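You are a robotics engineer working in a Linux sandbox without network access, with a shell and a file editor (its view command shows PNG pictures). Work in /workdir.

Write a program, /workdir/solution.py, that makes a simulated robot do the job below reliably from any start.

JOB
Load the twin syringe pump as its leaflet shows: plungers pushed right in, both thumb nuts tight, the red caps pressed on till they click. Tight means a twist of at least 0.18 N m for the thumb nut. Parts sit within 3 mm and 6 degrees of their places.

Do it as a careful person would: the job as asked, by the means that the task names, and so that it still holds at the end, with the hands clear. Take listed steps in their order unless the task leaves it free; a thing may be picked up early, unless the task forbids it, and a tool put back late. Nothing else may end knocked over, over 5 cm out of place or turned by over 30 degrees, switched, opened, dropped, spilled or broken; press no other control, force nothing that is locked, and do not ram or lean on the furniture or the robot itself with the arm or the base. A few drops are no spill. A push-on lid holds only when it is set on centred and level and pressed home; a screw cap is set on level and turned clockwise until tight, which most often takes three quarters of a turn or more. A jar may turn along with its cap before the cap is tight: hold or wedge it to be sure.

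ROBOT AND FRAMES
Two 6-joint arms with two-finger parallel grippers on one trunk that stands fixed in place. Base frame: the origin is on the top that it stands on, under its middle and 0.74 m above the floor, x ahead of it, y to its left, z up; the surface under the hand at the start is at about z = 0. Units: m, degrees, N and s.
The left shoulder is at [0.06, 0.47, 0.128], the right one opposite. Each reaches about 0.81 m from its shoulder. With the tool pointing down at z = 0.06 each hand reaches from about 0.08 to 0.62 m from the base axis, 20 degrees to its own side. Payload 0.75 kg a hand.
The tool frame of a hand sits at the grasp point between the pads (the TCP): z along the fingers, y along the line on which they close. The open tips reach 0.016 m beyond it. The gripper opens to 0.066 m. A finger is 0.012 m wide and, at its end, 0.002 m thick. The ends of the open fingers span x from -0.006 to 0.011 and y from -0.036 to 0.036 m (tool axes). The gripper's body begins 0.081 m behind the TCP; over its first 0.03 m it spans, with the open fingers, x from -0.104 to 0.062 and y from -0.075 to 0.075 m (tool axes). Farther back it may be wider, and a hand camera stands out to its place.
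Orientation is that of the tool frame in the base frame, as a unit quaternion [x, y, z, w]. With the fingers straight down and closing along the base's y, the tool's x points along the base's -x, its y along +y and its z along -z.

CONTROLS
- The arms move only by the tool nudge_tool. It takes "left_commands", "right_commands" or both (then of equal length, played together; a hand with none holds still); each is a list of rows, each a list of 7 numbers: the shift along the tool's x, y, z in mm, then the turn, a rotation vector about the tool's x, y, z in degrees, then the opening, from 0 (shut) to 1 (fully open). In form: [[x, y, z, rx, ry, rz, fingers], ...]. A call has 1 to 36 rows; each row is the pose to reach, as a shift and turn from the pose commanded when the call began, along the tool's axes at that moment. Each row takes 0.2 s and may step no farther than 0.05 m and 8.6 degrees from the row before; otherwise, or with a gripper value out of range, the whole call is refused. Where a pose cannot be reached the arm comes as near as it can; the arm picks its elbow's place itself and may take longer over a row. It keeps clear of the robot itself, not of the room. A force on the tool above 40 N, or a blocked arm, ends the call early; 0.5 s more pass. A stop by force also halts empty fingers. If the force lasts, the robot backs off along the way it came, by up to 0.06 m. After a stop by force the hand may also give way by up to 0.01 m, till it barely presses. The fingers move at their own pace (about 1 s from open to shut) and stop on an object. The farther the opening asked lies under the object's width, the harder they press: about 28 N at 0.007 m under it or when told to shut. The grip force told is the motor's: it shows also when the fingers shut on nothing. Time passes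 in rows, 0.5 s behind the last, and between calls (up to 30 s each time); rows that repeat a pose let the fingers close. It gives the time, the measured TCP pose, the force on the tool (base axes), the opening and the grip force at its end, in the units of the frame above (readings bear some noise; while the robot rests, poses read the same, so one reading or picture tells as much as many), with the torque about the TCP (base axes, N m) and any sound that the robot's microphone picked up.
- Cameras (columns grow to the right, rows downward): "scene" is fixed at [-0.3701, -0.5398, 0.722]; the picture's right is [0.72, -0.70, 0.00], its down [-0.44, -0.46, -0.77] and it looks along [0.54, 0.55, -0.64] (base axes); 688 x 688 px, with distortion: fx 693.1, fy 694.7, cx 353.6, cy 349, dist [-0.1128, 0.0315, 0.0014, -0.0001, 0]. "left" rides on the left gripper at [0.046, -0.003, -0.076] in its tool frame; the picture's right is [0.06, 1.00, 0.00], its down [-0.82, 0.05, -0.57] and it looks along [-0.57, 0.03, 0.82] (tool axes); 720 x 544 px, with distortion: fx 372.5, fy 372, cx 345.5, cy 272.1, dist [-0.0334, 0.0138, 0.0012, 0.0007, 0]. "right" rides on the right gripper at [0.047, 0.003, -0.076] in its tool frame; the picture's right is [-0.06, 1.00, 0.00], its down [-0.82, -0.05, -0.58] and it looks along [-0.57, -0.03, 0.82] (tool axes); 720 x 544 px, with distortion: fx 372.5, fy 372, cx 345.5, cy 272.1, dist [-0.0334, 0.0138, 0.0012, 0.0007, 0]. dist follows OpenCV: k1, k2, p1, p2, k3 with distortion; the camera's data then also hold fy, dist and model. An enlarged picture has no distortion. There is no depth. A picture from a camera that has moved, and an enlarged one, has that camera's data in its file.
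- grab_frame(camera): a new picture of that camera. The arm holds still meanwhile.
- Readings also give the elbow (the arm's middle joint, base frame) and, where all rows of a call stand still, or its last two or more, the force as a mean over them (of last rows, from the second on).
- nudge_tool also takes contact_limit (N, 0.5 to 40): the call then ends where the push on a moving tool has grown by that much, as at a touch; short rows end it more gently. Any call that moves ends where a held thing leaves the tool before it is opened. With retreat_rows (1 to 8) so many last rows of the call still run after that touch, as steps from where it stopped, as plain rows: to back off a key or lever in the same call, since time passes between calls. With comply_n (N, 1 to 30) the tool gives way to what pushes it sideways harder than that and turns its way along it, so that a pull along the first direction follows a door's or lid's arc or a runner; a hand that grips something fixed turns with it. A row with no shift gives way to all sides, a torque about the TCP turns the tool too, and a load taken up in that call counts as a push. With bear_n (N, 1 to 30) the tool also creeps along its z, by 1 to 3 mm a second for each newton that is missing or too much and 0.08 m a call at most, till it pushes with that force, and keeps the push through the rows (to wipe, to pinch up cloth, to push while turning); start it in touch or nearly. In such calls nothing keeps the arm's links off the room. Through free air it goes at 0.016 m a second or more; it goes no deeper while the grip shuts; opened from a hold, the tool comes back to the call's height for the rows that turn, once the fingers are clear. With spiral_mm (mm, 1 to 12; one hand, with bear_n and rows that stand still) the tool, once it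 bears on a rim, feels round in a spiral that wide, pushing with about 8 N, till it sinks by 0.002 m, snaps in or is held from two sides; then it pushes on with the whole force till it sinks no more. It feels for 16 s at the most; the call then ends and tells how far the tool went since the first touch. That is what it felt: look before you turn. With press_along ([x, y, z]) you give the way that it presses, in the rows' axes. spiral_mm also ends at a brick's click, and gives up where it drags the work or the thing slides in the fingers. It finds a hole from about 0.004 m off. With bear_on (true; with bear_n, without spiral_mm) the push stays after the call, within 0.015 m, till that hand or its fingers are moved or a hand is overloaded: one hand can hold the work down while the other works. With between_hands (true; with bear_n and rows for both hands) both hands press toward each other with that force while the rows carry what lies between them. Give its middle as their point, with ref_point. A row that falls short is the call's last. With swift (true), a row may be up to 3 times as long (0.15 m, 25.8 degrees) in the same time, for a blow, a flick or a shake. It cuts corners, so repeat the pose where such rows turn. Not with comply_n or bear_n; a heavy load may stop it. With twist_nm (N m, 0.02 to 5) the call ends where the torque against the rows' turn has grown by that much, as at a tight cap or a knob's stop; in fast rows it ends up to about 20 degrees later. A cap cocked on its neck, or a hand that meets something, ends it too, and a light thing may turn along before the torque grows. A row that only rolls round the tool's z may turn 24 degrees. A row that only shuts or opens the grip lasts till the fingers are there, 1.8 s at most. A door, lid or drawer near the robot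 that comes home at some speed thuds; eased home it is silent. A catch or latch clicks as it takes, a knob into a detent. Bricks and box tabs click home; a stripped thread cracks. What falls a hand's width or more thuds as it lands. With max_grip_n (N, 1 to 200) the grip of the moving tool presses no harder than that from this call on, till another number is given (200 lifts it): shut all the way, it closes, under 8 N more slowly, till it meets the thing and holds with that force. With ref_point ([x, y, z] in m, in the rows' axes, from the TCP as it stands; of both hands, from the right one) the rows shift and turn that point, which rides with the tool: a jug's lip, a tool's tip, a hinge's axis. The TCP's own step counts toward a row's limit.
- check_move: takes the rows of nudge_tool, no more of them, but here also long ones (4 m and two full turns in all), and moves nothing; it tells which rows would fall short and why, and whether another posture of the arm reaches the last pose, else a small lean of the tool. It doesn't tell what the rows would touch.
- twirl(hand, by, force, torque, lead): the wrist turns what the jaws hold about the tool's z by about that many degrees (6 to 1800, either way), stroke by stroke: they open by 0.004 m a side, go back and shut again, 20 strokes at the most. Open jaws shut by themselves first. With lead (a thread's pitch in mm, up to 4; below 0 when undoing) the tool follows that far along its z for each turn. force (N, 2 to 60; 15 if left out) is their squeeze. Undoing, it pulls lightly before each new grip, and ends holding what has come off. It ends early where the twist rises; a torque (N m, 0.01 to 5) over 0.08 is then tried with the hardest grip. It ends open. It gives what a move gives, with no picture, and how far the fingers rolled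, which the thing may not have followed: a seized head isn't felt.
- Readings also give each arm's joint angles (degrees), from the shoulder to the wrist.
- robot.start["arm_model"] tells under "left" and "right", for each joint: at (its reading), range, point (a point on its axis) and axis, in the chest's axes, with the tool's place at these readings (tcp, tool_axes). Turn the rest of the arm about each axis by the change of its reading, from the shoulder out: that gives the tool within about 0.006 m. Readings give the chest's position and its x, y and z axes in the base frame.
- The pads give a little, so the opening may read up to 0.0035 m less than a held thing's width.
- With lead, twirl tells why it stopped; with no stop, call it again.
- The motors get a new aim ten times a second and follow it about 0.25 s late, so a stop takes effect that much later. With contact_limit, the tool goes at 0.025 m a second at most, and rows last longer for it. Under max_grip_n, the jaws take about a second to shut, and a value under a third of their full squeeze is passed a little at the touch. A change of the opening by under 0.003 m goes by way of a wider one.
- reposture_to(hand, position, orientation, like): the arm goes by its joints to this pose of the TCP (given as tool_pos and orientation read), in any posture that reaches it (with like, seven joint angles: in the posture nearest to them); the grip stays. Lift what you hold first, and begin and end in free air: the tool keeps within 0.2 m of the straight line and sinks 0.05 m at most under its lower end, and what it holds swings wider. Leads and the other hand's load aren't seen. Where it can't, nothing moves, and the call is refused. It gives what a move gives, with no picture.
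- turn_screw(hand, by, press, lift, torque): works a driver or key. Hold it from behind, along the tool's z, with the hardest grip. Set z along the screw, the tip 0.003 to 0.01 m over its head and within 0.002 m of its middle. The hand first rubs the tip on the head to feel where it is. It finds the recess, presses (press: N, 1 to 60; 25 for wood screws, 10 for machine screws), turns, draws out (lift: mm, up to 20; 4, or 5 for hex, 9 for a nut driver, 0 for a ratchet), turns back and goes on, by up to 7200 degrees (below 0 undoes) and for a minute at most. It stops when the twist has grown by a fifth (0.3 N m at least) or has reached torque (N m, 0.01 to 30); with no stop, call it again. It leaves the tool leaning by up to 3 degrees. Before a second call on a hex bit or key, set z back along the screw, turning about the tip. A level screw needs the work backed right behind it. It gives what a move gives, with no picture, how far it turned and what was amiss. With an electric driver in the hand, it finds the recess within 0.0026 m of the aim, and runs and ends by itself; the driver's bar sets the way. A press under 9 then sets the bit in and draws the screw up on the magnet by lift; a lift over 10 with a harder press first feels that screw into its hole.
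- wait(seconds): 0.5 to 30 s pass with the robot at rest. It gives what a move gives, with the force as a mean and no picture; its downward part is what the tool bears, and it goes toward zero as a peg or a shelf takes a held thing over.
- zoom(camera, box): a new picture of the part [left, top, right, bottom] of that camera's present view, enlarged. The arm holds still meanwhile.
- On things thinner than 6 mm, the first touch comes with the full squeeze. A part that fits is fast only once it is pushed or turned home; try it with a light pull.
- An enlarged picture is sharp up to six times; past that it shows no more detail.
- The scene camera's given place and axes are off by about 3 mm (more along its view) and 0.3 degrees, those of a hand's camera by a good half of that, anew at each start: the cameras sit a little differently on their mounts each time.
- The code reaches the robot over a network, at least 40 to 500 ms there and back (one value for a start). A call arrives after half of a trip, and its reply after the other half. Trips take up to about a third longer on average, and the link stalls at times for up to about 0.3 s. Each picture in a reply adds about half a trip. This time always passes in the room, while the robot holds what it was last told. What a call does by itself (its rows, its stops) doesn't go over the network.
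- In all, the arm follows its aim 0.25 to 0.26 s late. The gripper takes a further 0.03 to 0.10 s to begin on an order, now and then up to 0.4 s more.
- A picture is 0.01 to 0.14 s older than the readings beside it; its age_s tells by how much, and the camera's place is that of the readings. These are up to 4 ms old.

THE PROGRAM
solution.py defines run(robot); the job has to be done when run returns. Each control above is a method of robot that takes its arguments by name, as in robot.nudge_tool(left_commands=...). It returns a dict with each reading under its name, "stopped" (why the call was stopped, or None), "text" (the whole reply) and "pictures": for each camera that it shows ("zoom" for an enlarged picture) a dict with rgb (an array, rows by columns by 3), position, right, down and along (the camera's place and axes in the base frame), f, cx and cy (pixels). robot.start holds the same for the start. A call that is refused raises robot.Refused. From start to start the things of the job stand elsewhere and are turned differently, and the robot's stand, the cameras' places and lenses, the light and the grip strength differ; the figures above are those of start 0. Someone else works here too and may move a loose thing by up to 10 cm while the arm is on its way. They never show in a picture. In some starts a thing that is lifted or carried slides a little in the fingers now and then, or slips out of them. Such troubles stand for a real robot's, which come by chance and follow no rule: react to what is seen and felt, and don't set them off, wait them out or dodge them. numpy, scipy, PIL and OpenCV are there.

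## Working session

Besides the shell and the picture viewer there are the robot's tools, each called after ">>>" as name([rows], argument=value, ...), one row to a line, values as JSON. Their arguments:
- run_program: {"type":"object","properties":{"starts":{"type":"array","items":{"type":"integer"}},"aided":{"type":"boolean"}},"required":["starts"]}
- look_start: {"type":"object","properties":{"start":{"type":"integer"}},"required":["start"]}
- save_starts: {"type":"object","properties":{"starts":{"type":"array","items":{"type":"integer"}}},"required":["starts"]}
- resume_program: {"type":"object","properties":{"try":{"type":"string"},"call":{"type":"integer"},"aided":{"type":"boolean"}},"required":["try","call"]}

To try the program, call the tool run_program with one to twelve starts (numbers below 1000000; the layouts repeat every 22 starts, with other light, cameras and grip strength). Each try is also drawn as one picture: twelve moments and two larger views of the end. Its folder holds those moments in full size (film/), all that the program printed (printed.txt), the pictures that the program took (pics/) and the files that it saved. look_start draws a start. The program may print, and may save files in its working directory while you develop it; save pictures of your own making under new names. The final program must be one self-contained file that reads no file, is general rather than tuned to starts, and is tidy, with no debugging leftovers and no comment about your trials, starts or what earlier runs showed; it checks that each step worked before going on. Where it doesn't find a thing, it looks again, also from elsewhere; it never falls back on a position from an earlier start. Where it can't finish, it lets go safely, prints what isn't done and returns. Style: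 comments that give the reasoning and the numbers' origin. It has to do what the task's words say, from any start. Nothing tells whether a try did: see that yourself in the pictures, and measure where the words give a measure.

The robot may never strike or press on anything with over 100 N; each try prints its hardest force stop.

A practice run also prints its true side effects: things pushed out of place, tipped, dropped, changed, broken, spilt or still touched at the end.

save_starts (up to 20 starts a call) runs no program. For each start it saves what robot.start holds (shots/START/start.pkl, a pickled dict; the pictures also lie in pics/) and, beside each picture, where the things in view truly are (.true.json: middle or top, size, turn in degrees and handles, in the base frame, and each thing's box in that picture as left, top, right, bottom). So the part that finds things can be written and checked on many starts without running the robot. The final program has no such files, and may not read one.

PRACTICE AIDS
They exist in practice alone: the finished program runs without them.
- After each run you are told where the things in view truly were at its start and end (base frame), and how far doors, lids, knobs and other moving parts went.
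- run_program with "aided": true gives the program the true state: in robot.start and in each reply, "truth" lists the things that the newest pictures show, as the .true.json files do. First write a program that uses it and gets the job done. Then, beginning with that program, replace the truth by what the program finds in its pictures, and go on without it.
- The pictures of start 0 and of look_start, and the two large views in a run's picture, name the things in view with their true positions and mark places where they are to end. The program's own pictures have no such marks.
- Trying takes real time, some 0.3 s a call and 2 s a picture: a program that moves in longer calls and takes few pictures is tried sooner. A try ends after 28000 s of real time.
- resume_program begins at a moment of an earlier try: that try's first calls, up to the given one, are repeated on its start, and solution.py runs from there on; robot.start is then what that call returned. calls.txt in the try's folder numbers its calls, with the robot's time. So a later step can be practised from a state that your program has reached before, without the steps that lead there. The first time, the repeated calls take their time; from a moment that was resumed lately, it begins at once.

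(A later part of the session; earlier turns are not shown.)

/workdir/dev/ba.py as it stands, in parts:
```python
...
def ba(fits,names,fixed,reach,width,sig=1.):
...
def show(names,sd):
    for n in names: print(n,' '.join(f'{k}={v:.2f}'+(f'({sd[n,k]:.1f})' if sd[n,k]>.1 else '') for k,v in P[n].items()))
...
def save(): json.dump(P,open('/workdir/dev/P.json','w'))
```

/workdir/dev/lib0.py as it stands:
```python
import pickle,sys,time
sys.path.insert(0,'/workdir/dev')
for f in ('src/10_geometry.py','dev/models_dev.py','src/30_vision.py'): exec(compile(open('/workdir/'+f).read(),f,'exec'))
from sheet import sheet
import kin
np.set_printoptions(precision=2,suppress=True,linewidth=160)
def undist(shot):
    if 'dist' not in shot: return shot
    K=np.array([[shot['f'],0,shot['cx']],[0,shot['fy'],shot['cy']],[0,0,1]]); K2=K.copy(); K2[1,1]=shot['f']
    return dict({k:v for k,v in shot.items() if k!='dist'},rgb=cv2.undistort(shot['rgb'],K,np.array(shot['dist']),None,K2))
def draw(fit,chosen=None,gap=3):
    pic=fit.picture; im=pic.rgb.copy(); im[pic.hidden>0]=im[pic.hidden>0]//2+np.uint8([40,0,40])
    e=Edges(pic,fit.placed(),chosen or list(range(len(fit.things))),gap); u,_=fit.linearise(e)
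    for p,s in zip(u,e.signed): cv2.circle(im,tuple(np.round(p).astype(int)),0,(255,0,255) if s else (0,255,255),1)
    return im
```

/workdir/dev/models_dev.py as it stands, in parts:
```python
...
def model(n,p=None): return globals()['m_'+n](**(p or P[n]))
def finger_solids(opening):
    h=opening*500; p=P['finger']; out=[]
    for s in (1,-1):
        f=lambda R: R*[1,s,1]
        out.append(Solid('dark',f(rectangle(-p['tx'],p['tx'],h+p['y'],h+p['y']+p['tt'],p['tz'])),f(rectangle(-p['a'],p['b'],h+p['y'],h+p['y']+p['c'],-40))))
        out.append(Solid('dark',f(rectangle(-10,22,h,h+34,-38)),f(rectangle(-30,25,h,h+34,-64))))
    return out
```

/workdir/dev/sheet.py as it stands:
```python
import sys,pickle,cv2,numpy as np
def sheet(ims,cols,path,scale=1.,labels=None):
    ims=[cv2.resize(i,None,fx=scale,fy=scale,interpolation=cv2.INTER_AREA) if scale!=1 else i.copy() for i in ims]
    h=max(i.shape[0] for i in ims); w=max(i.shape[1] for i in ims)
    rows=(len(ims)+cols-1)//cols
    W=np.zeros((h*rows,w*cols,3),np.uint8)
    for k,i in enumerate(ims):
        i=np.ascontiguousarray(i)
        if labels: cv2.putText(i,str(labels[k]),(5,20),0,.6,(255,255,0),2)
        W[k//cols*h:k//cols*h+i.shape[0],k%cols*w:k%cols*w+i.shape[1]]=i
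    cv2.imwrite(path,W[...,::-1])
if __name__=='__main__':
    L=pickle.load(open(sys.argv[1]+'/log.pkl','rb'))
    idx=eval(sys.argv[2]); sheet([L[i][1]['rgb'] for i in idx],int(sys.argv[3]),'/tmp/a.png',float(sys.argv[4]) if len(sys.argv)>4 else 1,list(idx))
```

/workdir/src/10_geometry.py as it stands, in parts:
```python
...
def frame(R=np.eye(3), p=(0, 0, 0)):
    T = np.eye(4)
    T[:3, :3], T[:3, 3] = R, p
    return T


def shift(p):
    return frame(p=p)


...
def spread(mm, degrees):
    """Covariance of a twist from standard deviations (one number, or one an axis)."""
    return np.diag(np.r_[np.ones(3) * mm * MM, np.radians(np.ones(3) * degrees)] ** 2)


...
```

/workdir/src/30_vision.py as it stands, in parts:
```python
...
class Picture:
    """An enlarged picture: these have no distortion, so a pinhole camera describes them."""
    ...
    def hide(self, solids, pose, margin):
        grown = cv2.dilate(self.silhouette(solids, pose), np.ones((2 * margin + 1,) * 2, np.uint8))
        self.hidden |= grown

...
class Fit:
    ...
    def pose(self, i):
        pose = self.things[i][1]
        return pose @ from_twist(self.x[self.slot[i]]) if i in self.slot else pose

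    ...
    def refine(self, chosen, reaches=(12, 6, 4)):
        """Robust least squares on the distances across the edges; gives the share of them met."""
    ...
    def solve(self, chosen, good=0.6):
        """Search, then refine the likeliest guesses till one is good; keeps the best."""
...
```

View /tmp/a.png

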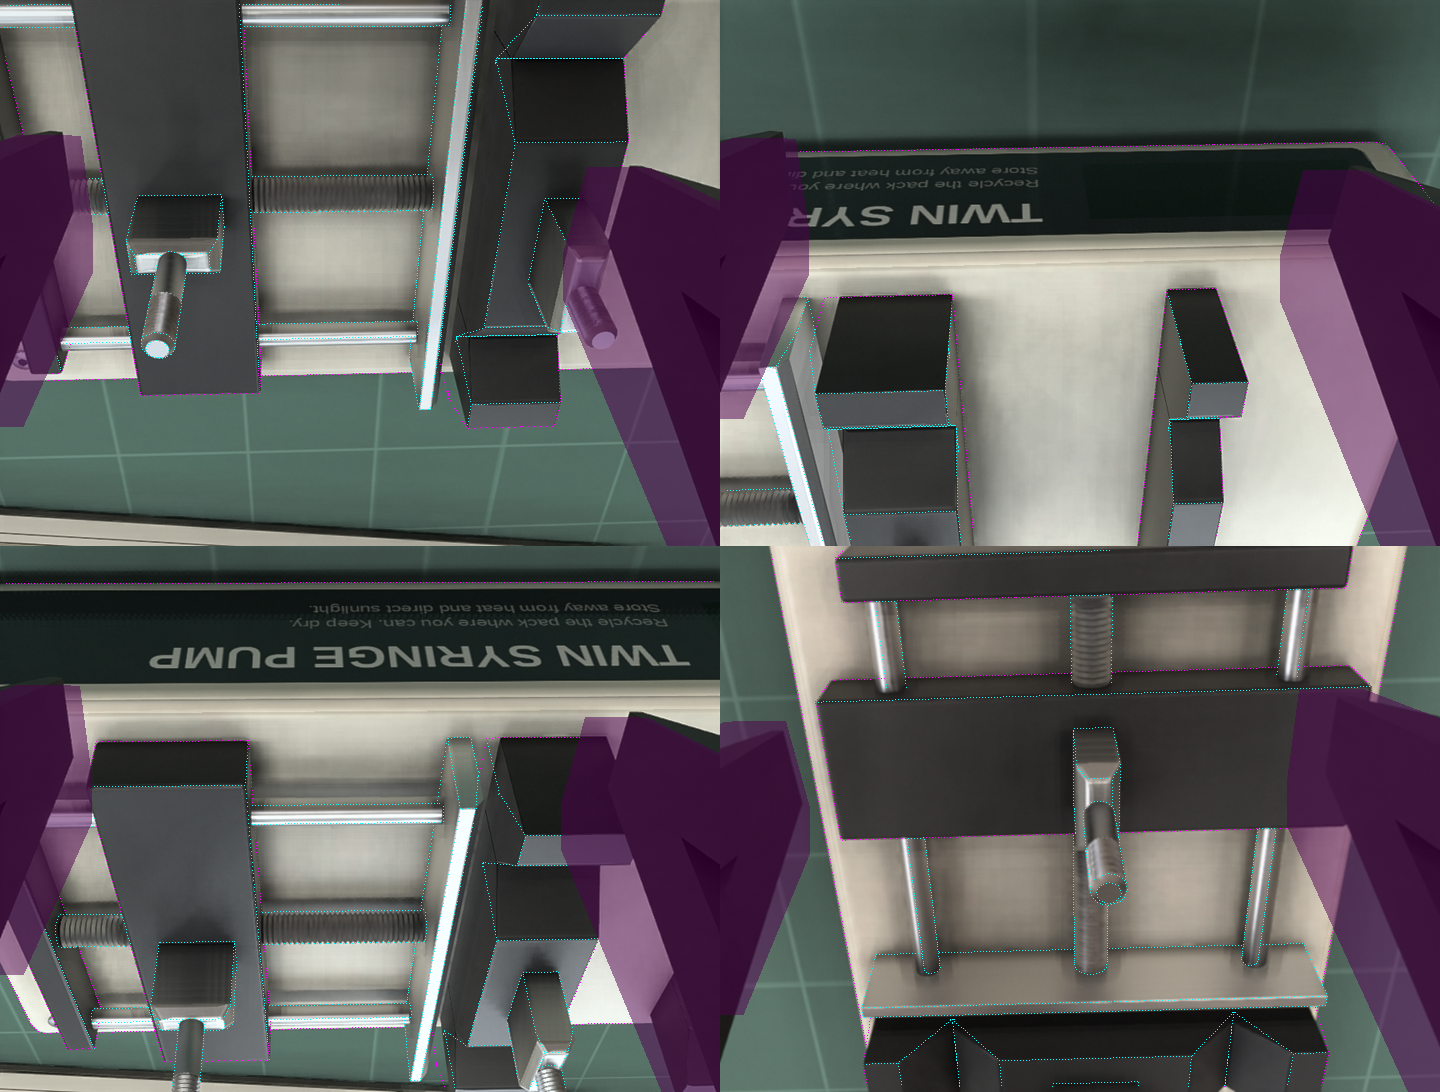

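```bash
cd /workdir; cat > /tmp/t.py <<'EOF'
exec(open('/workdir/dev/lib0.py').read())
L=pickle.load(open(f'runs/004_start8/log.pkl','rb'))
L7=pickle.load(open(f'runs/004_start7/log.pkl','rb'))
def c(im,x,y,w,h,s): return cv2.resize(((im[y:y+h,x:x+w]/255.)**.55*255).astype(np.uint8),None,fx=s,fy=s,interpolation=cv2.INTER_CUBIC)
sheet([c(L[18][1]['rgb'],400,170,240,300,2),c(L[22][1]['rgb'],0,100,300,300,2),c(L[20][1]['rgb'],220,0,300,300,2),c(L[28][1]['rgb'],60,150,300,300,2),c(L[14][1]['rgb'],400,0,300,300,2),c(L[1][1]['rgb'],90,350,150,150,4)],3,'/tmp/a.png')
EOF
python3 /tmp/t.py
```

```text
(no output)
```

View /tmp/a.png

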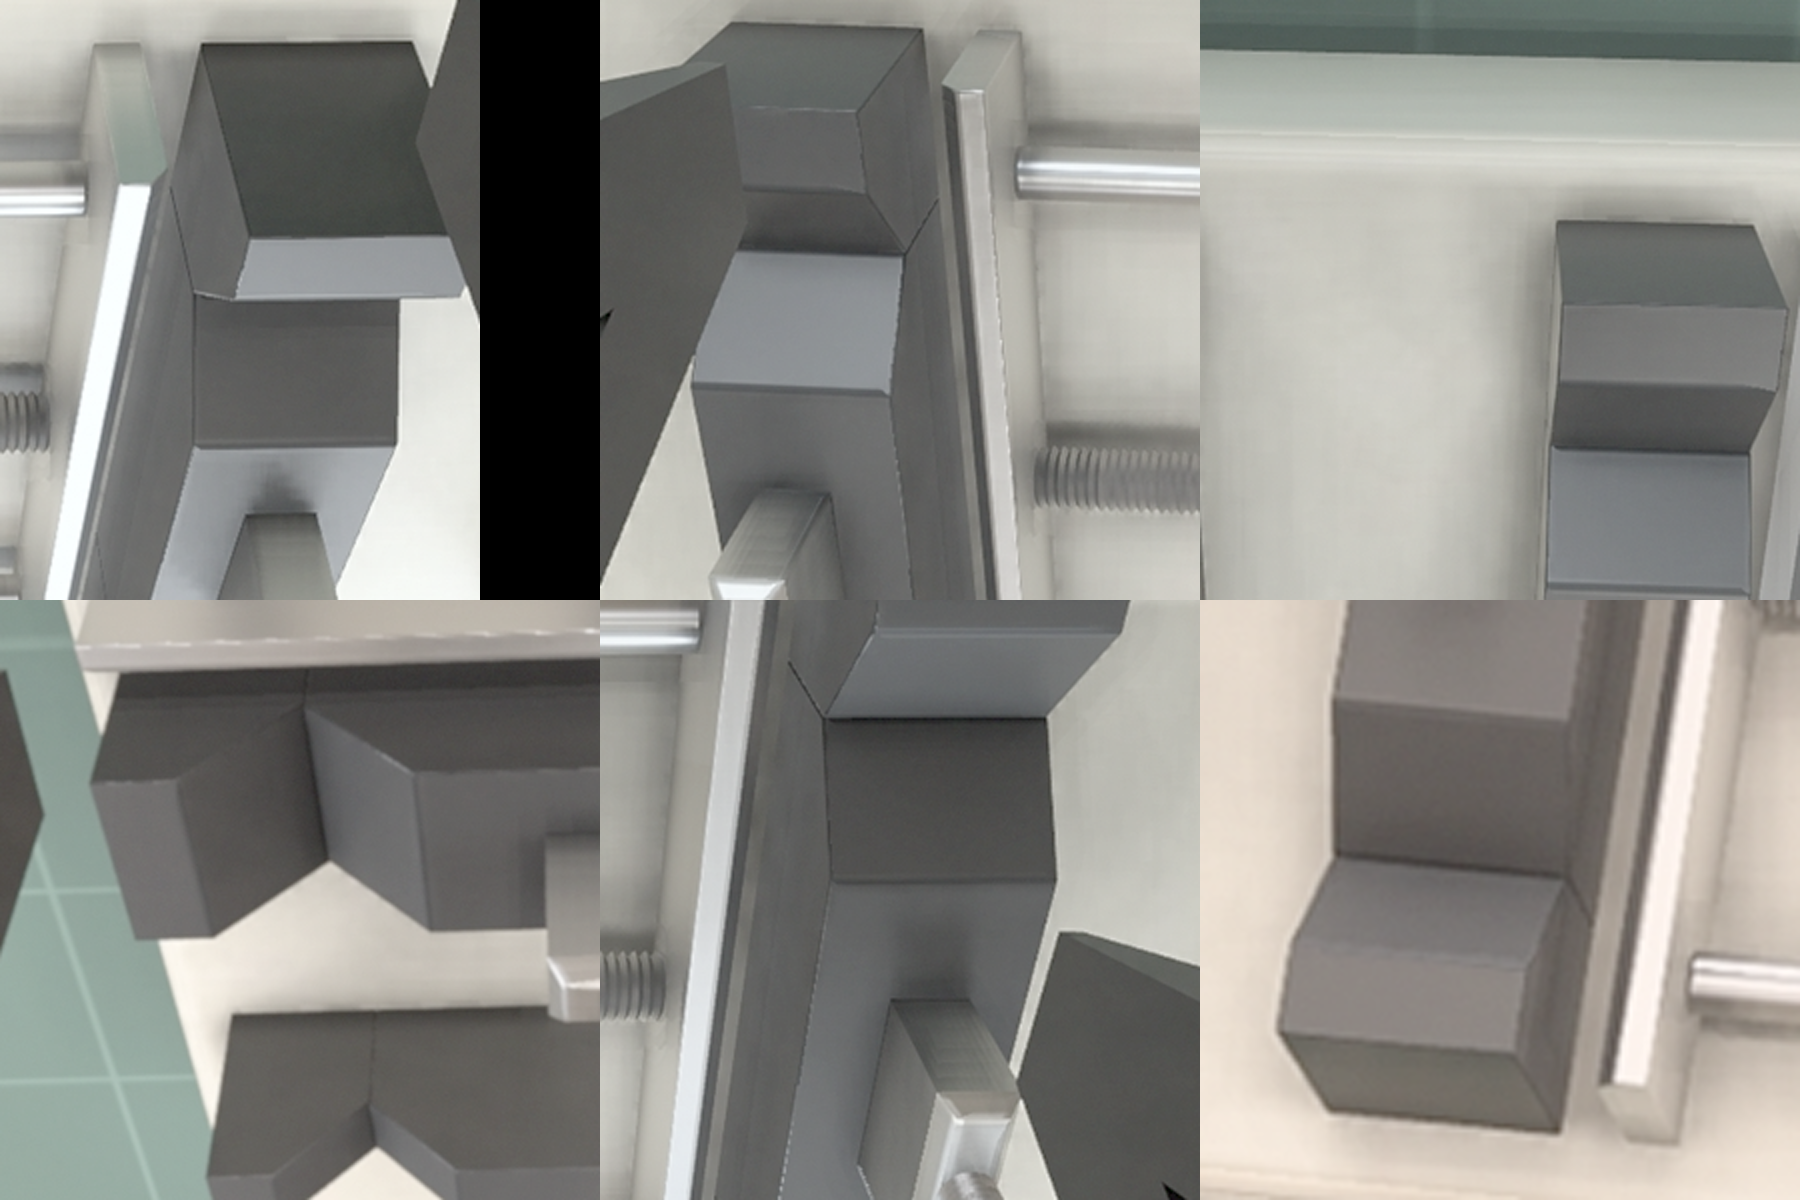

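```bash
cd /workdir; export OMP_NUM_THREADS=1 OPENBLAS_NUM_THREADS=1; cat > /tmp/t.py <<'EOF'
exec(open('/workdir/dev/ba.py').read())
P['pump'].update(w0=0,wc=0,pcz=63,pc=2,p1=-6,p0=-11,hz=45)
M={n:model(n) for n in P}
fits=[]
for s in (7,8):
  L=pickle.load(open(f'runs/004_start{s}/log.pkl','rb'))
  for i in [0,1]+list(range(5,29)):
    cam,shot,r,cmd=L[i]; pic=Picture(undist(shot))
    if cam!='scene':
        T=kin.pose(r,cam); pic.hide(finger_solids(r[cam+'_opening']),inv(pic.given)@T,int(pic.f/35))
    fit=Fit(pic,pic.given,spread(3,.3) if cam=='scene' else spread(6,3),[(M['pump'],shift([.18,.12,0]),None,False)])
    sc=fit.solve([0],.7)
    if sc>.65 and (i<2 or i%2==0 or s==8): fits.append((fit,['pump'],[0]))
for reach,w in ((6,2),(6,2),(4,1.3),(4,1.3),(4,1.3)):
    sd=ba(fits,['pump'],['pump.hx','pump.hy','pump.wc'],reach,w)
show(['pump'],sd); save()
EOF
python3 /tmp/t.py > /tmp/o1 &
cat > /tmp/t2.py <<'EOF'
exec(open('/workdir/dev/ba.py').read())
M={n:model(n) for n in P}
def things(s):
    tr=json.load(open(f'shots/{s}/pics/000_scene.true.json'))['things']
    out=[('board',shift([.16,-.205,0]),None)]
    for t in tr:
        c=np.array(t['centre']); n=t['name']
        if n=='syringe barrel': out.append(('barrel',shift(c-[0,.0495,0]),spread([1,1,1],[1,.1,1])))
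        if n=='plunger': out.append(('plunger',shift(c-[0,.0625,0]),spread([1,1,1],[1,.1,1])))
        if n=='tip cap': out.append(('cap',shift(c-[0,.011,0]),spread([1,1,1],[1,.1,1])))
        if n=='thumb nut' and not t['tilt']: out.append(('nut',shift(c-[0,0,.007]),spread(.5,[.3,.3,.1])))
        if n=='clamp bar': out.append(('bar',frame(rot(Z,t['yaw']+90),c-[0,0,.0045]),spread(1,1)))
        if n=='pusher yoke' and not t['tilt']: out.append(('yoke',frame(rot(Z,t['yaw']+90),c)@shift([0,-.007,-.0175]),spread(1,1)))
    return out
if __name__=='__main__':
  ims=[]
  for s,idx in ((7,(2,3,4,30,34,44)),):
    L=pickle.load(open(f'runs/004_start{s}/log.pkl','rb')); th=things(s)
    for i in idx:
        cam,shot,r,cmd=L[i]; pic=Picture(undist(shot))
        if cam!='scene':
            T=kin.pose(r,cam); pic.hide(finger_solids(r[cam+'_opening']),inv(pic.given)@T,int(pic.f/35))
        fit=Fit(pic,pic.given,spread(3,.3) if cam=='scene' else spread(6,3),[(M[k],T,None,False) for k,T,c in th])
        sc=fit.solve(list(range(len(th))),.7); print(i,sc,fit.x[:3]*1000,np.degrees(fit.x[3:6]),fit.support); ims.append(draw(fit))
  sheet(ims,3,'/tmp/a.png')
EOF
python3 /tmp/t2.py; wait; cat /tmp/o1
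```

```text
2 0.47197888994272763 [  2.72 -10.    -9.46] [-0.52 -0.11 -0.23] [0.42 0.45 0.59 0.58 0.72 0.   0.   0.39 0.   0.28 0.  ]
3 0.5017328984978087 [ 3.88  2.11 -4.85] [ 0.14 -0.17 -0.15] [0.44 0.38 0.58 0.57 0.49 0.   0.63 0.   0.58 0.   0.  ]
4 0.5068154852764974 [0.7  1.24 1.86] [ 0.05  0.03 -0.13] [0.18 0.75 0.61 0.74 0.63 0.9  0.   0.87 0.61 0.85 0.58]
30 0.4377200273226627 [-7.15 -0.6  -0.85] [ 3.59 -1.65  2.11] [0.39 0.47 0.58 0.47 0.   0.   0.   0.   0.   0.   0.  ]
34 0.5529765320514319 [-6.73  0.35 -2.01] [ 4.12 -1.14  2.56] [0.1  0.74 0.88 0.89 0.   0.   0.   0.   0.5  0.84 0.  ]
44 0.6855898692666701 [6.3  1.85 5.33] [-2.08 -2.39  1.25] [0.5  0.   0.   0.   0.   0.   0.8  0.   0.   0.   0.49]
score 0.793 step 0.53
score 0.809 step 0.66
score 0.817 step 0.53
score 0.817 step 0.24
score 0.818 step 0.05
pump hx=62.50 hy=125.00 hz=45.39 r=4.62 rt=4.94 t0=64.13 t1=74.00 sx=53.97 vx=34.04 vz=61.59 sz=73.09 vo=11.80 vi=11.81 w0=0.05 w1=21.98 wc=0.00 wz=66.00(1.0) px=54.02 p0=-10.90 p1=-6.07 pz=66.03 pc=1.91 pcz=63.57(0.1) cx=53.80 c0=-81.90 c1=-51.35 cz=58.69 ex=45.78 e0=-107.98 e1=-100.41 ez=58.58 y1=11.97 a1=10.07 b1=4.00 h1=90.47(0.1) k1=92.28(0.1) y2=-66.17 a2=3.94 b2=8.90 h2=76.49(0.3) k2=78.96(0.1) sr=2.93 s1=105.61(0.1) s2=105.40(0.1) rx=39.06 rz=51.84 rr=1.96 ch=1.53
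```

View /tmp/a.png

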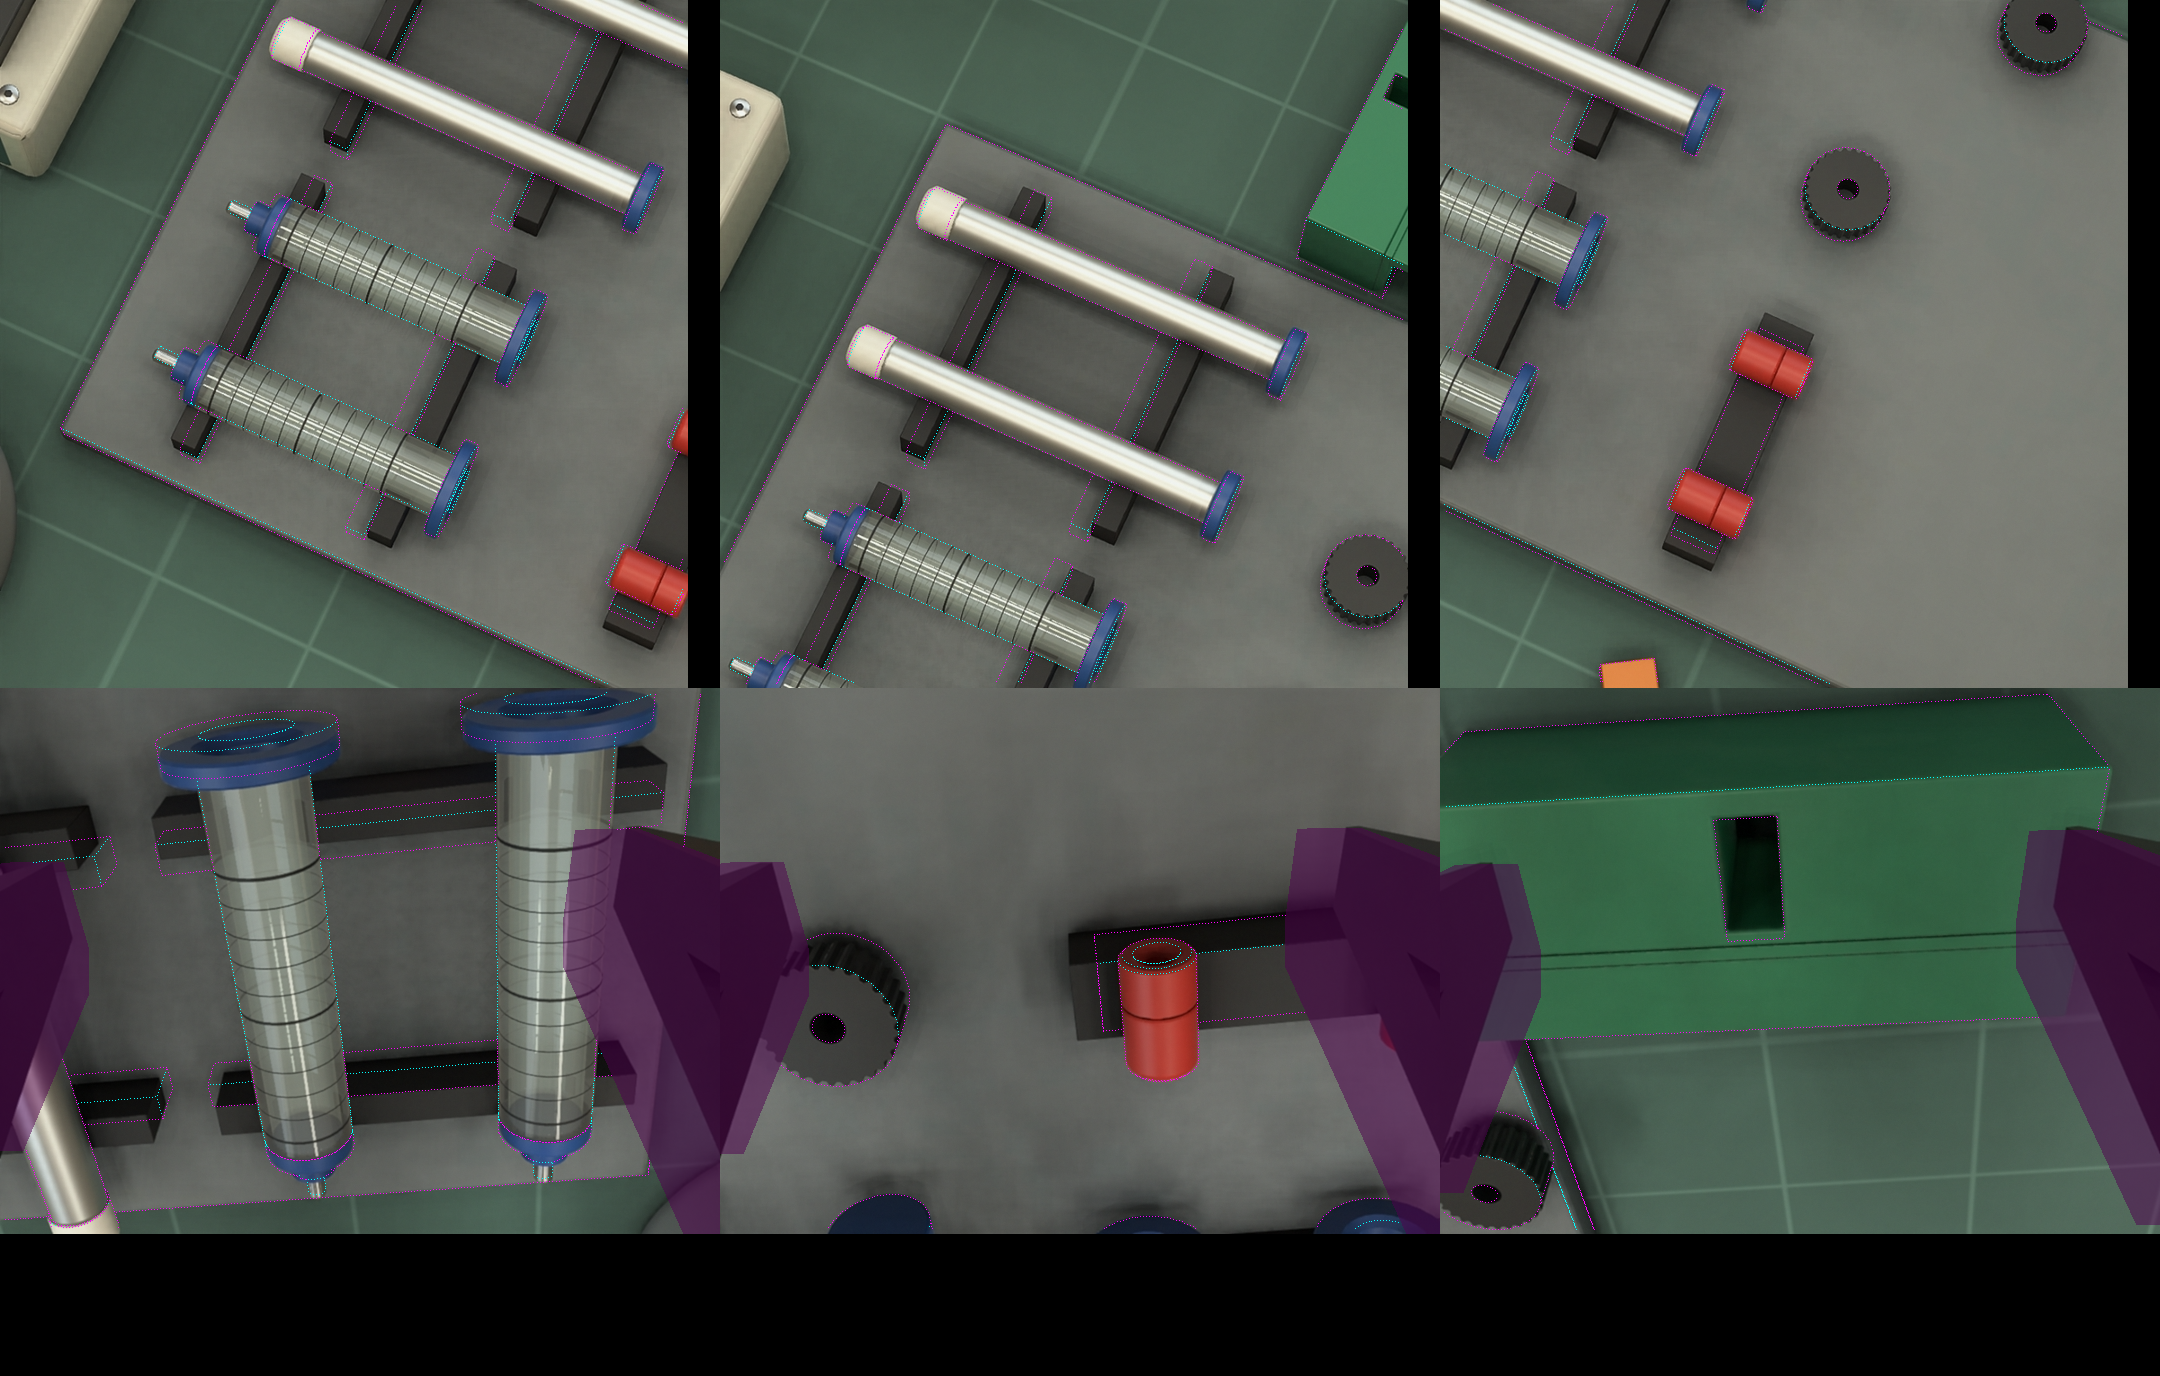

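```bash
cd /workdir; export OMP_NUM_THREADS=1 OPENBLAS_NUM_THREADS=1; cat > /tmp/t3.py <<'EOF'
__name__='x'
exec(open('/tmp/t2.py').read())
P['board'].update(y0=54,y1=62,y2=116,y3=124,y4=54,y5=62,y6=116,y7=124,c0=-94,c1=-21,a0=-101,a1=-9,b0=4,b1=96)
P['yoke'].update(sy=9.7,sx=4.5)
P['barrel'].update(g1=82.5,b1=86.5,n1=91.5)
M={n:model(n) for n in P}
fits=[]
for s in (7,8):
    L=pickle.load(open(f'runs/004_start{s}/log.pkl','rb')); th=things(s)
    for i in [2,3,4]+list(range(29,47)):
        cam,shot,r,cmd=L[i]; pic=Picture(undist(shot))
        if cam!='scene':
            T=kin.pose(r,cam); pic.hide(finger_solids(r[cam+'_opening']),inv(pic.given)@T,int(pic.f/35))
        ch=list(range(len(th)))
        fit=Fit(pic,pic.given,spread(3,.3) if cam=='scene' else spread(6,3),[(M[k],T,None,False) for k,T,c in th])
        sc=fit.solve(ch,.7)
        if sc<.45: continue
        f2=Fit(pic,pic.given,fit.prior,[(M[k],T,None if c is None else c*.3,False) for k,T,c in th]); f2.x[:6]=fit.x
        f2.refine(ch,(10,6)); fits.append((f2,[k for k,_,_ in th],ch)); f2.tag=(s,i)
names=['board','barrel','plunger','cap','nut','bar','yoke']
for reach,w in ((10,3),(8,3),(6,2),(6,2),(4,1.3),(4,1.3),(4,1.3)):
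    sd=ba(fits,names,['board.hx','board.hy','board.h'],reach,w)
show(names,sd); save()
for f,_,_ in fits: print(f.tag,f.x[:3]*1000,np.degrees(f.x[3:6]),f.support.round(1))
sheet([draw(f) for f,_,_ in fits if f.tag in ((7,30),(7,32),(7,37),(7,42),(7,41),(7,45))],3,'/tmp/a.png')
EOF
python3 /tmp/t3.py | cut -c1-400
```

```text
score 0.629 step 1.64
score 0.674 step 2.22
score 0.695 step 1.44
score 0.72 step 0.69
score 0.734 step 0.38
score 0.736 step 0.05
score 0.737 step 0.05
board hx=110.00 hy=160.00 h=10.00 a0=-100.64 a1=-10.24 b0=5.14 b1=95.54 y0=54.14 y1=62.13 y2=118.74 y3=118.75 hb=23.67 hp=24.91 c0=-95.89 c1=-20.33 d0=-28.47 d1=-12.37 hc=23.06(0.1) y4=54.12 y5=62.12 y6=118.63 y7=126.56
barrel fr=14.82 ft=3.89 gr=9.58 g1=81.22 br=9.39 b1=85.17 nr=4.88 n1=91.44 tr=1.21 t1=98.88(0.2) hr=9.47
plunger dr=10.79 dt=4.83 rr=6.78 r1=113.41 pr=7.08 p1=123.82(0.1) p2=125.37(0.1) pc=5.01(0.3)
cap r=6.44 l=21.56 c=0.05 hr=4.42(0.1)
nut r=12.87 h=13.34 hr=3.31
bar hx=47.82(0.1) hy=7.94 h=8.07(0.1) sx=10.63(0.1) sy=4.67
yoke hx=52.17 y0=-13.98 y1=14.78(0.1) y2=24.63(0.1) y3=29.93 h=34.90(0.1) hr=29.57(0.3) sx=4.71 sy=9.72 lx=43.66(0.1) mx=24.85
(7, 2) [ 0.89 -2.92 -6.27] [-0.17 -0.04 -0.19] [0.8 0.8 0.9 0.8 0.8 0.  0.  0.9 0.  1.  0. ]
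(7, 3) [-0.44  1.66 -5.54] [ 0.12  0.06 -0.13] [0.9 0.9 0.9 0.9 0.7 0.  0.9 0.  0.7 0.  0. ]
(7, 4) [ 2.96 -1.84 -5.33] [-0.11 -0.14 -0.14] [0.8 0.8 0.9 0.8 0.7 1.  0.  0.9 0.7 0.9 0.7]
(7, 29) [-6.6  -3.98 -2.04] [ 2.77 -1.71  2.05] [0.8 0.8 0.6 0.8 0.5 0.  0.  0.  0.  0.  0. ]
(7, 30) [-7.12 -4.51 -1.82] [ 2.63 -1.56  2.13] [0.9 0.8 0.7 0.9 0.  0.  0.  0.  0.  0.  0. ]
(7, 31) [-6.77 -2.89 -1.96] [ 2.61 -0.79  2.59] [0.8 0.7 0.7 0.7 0.9 0.  0.8 0.  0.  0.  0. ]
(7, 33) [-5.76 -3.76 -2.92] [ 2.76 -1.28  2.44] [0.9 0.8 0.8 0.8 0.6 0.7 0.  0.  0.7 0.9 0.8]
(7, 34) [-6.08 -3.38 -3.08] [ 2.92 -1.24  2.4 ] [0.9 0.9 0.9 0.9 0.  0.  0.  0.  0.6 0.8 0. ]
(7, 35) [-3.65  5.26  5.76] [ 0.15 -3.94  0.46] [0.8 0.  0.  0.8 0.9 0.  0.7 0.  0.7 1.  0.7]
(7, 36) [-4.7   4.37  7.28] [ 0.07 -3.55  0.7 ] [0.9 0.  0.  0.  0.9 0.  0.  0.  0.6 0.9 0.7]
(7, 37) [-3.46  5.2   6.49] [ 0.16 -3.76  0.59] [0.8 0.  0.7 0.9 0.6 0.  0.8 0.  0.7 0.8 0. ]
(7, 38) [-3.01  4.09  6.46] [-0.16 -3.9   0.49] [0.8 0.  0.8 0.  0.6 0.  0.6 0.  0.  0.  0. ]
(7, 39) [-0.91  4.75  4.05] [ 1.21 -3.78  0.72] [0.8 0.  0.  0.  0.  0.  0.7 0.  0.  0.  0.6]
(7, 40) [-6.3   0.01 -8.09] [ 0.77 -2.67  0.85] [0.  0.  0.  0.  0.  0.  0.5 0.  0.  0.  0. ]
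(7, 41) [-4.19 -2.57 -1.46] [ 1.61 -0.09  3.34] [0.4 0.  0.  0.  0.6 0.  0.7 0.  0.5 0.  0.6]
(7, 42) [-5.43 -2.54 -2.01] [1.95 0.22 2.88] [0.5 0.  0.  0.  0.  0.  0.7 0.  0.  0.  0.2]
(7, 43) [6.13 0.58 4.22] [-2.26 -1.7   0.6 ] [0.4 0.  0.  0.  0.6 0.  0.9 0.  0.  0.  0.5]
(7, 44) [5.17 1.89 5.94] [-2.16 -2.1   1.68] [0.5 0.  0.  0.  0.  0.  0.9 0.  0.  0.  0.7]
(7, 45) [ 5.81 -7.48 -2.73] [1.14 1.06 3.96] [0.9 0.8 0.  0.  0.  0.9 0.  0.9 0.  0.  0. ]
(7, 46) [ 5.89 -6.43 -1.73] [1.71 0.93 3.89] [0.9 0.  0.  0.  0.  1.  0.  0.  0.  0.  0. ]
(8, 2) [ -2.57  -2.64 -11.38] [-0.2  -0.01  0.09] [0.7 0.8 0.9 0.8 0.9 0.  0.9 0.7 0.8]
(8, 3) [ -1.13   2.7  -11.46] [ 0.12 -0.07  0.19] [0.8 0.8 0.8 0.8 0.8 0.  0.  0.8 0.9]
(8, 4) [ -3.5    1.61 -18.36] [0.08 0.02 0.21] [0.7 0.8 0.8 0.8 0.7 0.9 0.9 0.8 0.9]
(8, 29) [-9.7  -5.26 -7.53] [ 1.65  1.48 -0.56] [0.8 0.8 0.8 0.8 0.8 0.  0.  0.6 0. ]
(8, 30) [-9.85 -5.98 -7.35] [ 1.47  1.46 -0.52] [0.8 0.8 0.7 0.8 0.  0.  0.  0.  0. ]
(8, 31) [-8.97 -4.72 -6.8 ] [ 1.31  1.89 -0.29] [0.9 0.7 0.7 0.8 0.9 0.  0.  0.  0. ]
(8, 32) [-9.79 -5.08 -6.75] [ 1.2   2.09 -0.22] [0.8 0.  0.7 0.  0.8 0.  0.  0.  0. ]
(8, 33) [-8.62 -5.45 -7.62] [ 1.65  1.68 -0.32] [0.9 0.8 0.8 0.8 0.6 0.  0.  0.7 0.9]
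(8, 34) [-8.08 -4.44 -7.06] [ 2.04  1.5  -0.34] [0.8 0.9 0.9 0.9 0.  0.  0.  0.6 0.8]
(8, 35) [-8.84  4.35  0.79] [ 0.77 -0.72 -2.01] [0.8 0.8 0.  0.8 0.9 1.  0.  0.7 1. ]
(8, 36) [-7.35  1.78  1.37] [-0.17 -1.19 -2.64] [0.6 0.  0.  0.  0.7 0.  0.  0.5 0.9]
(8, 37) [-8.74  5.18  0.42] [ 0.83 -0.57 -2.01] [0.8 0.  0.6 0.8 0.8 0.  0.  0.7 0.9]
(8, 38) [-8.24  4.23  0.38] [ 0.55 -0.74 -2.07] [0.8 0.  0.6 0.  0.8 0.  0.  0.  0. ]
(8, 39) [-4.21  3.88 -0.93] [ 1.46 -1.05 -2.05] [0.8 0.  0.  0.  0.8 0.  0.  0.  0. ]
(8, 41) [-8.89 -3.8  -9.69] [ 0.6   1.44 -0.49] [0.6 0.  0.  0.  0.5 0.  0.  0.  0. ]
(8, 43) [ 10.5  11.1 -10.1] [ 0.82 -0.56 -1.09] [0.4 0.  0.  0.  0.7 0.  0.  0.7 0. ]
(8, 44) [-3.77  2.66 -3.24] [-1.66  1.53 -0.77] [0.6 0.  0.  0.  0.  0.  0.  0.  0. ]
(8, 45) [ 4.33 -7.88 -5.92] [-0.36  2.57  0.24] [0.9 0.8 0.  0.  0.  1.  0.8 0.  0. ]
(8, 46) [-0.18 -2.88 -0.97] [ 1.9   0.08 -0.61] [0.9 0.  0.  0.  0.  0.  0.  0.  0. ]
```

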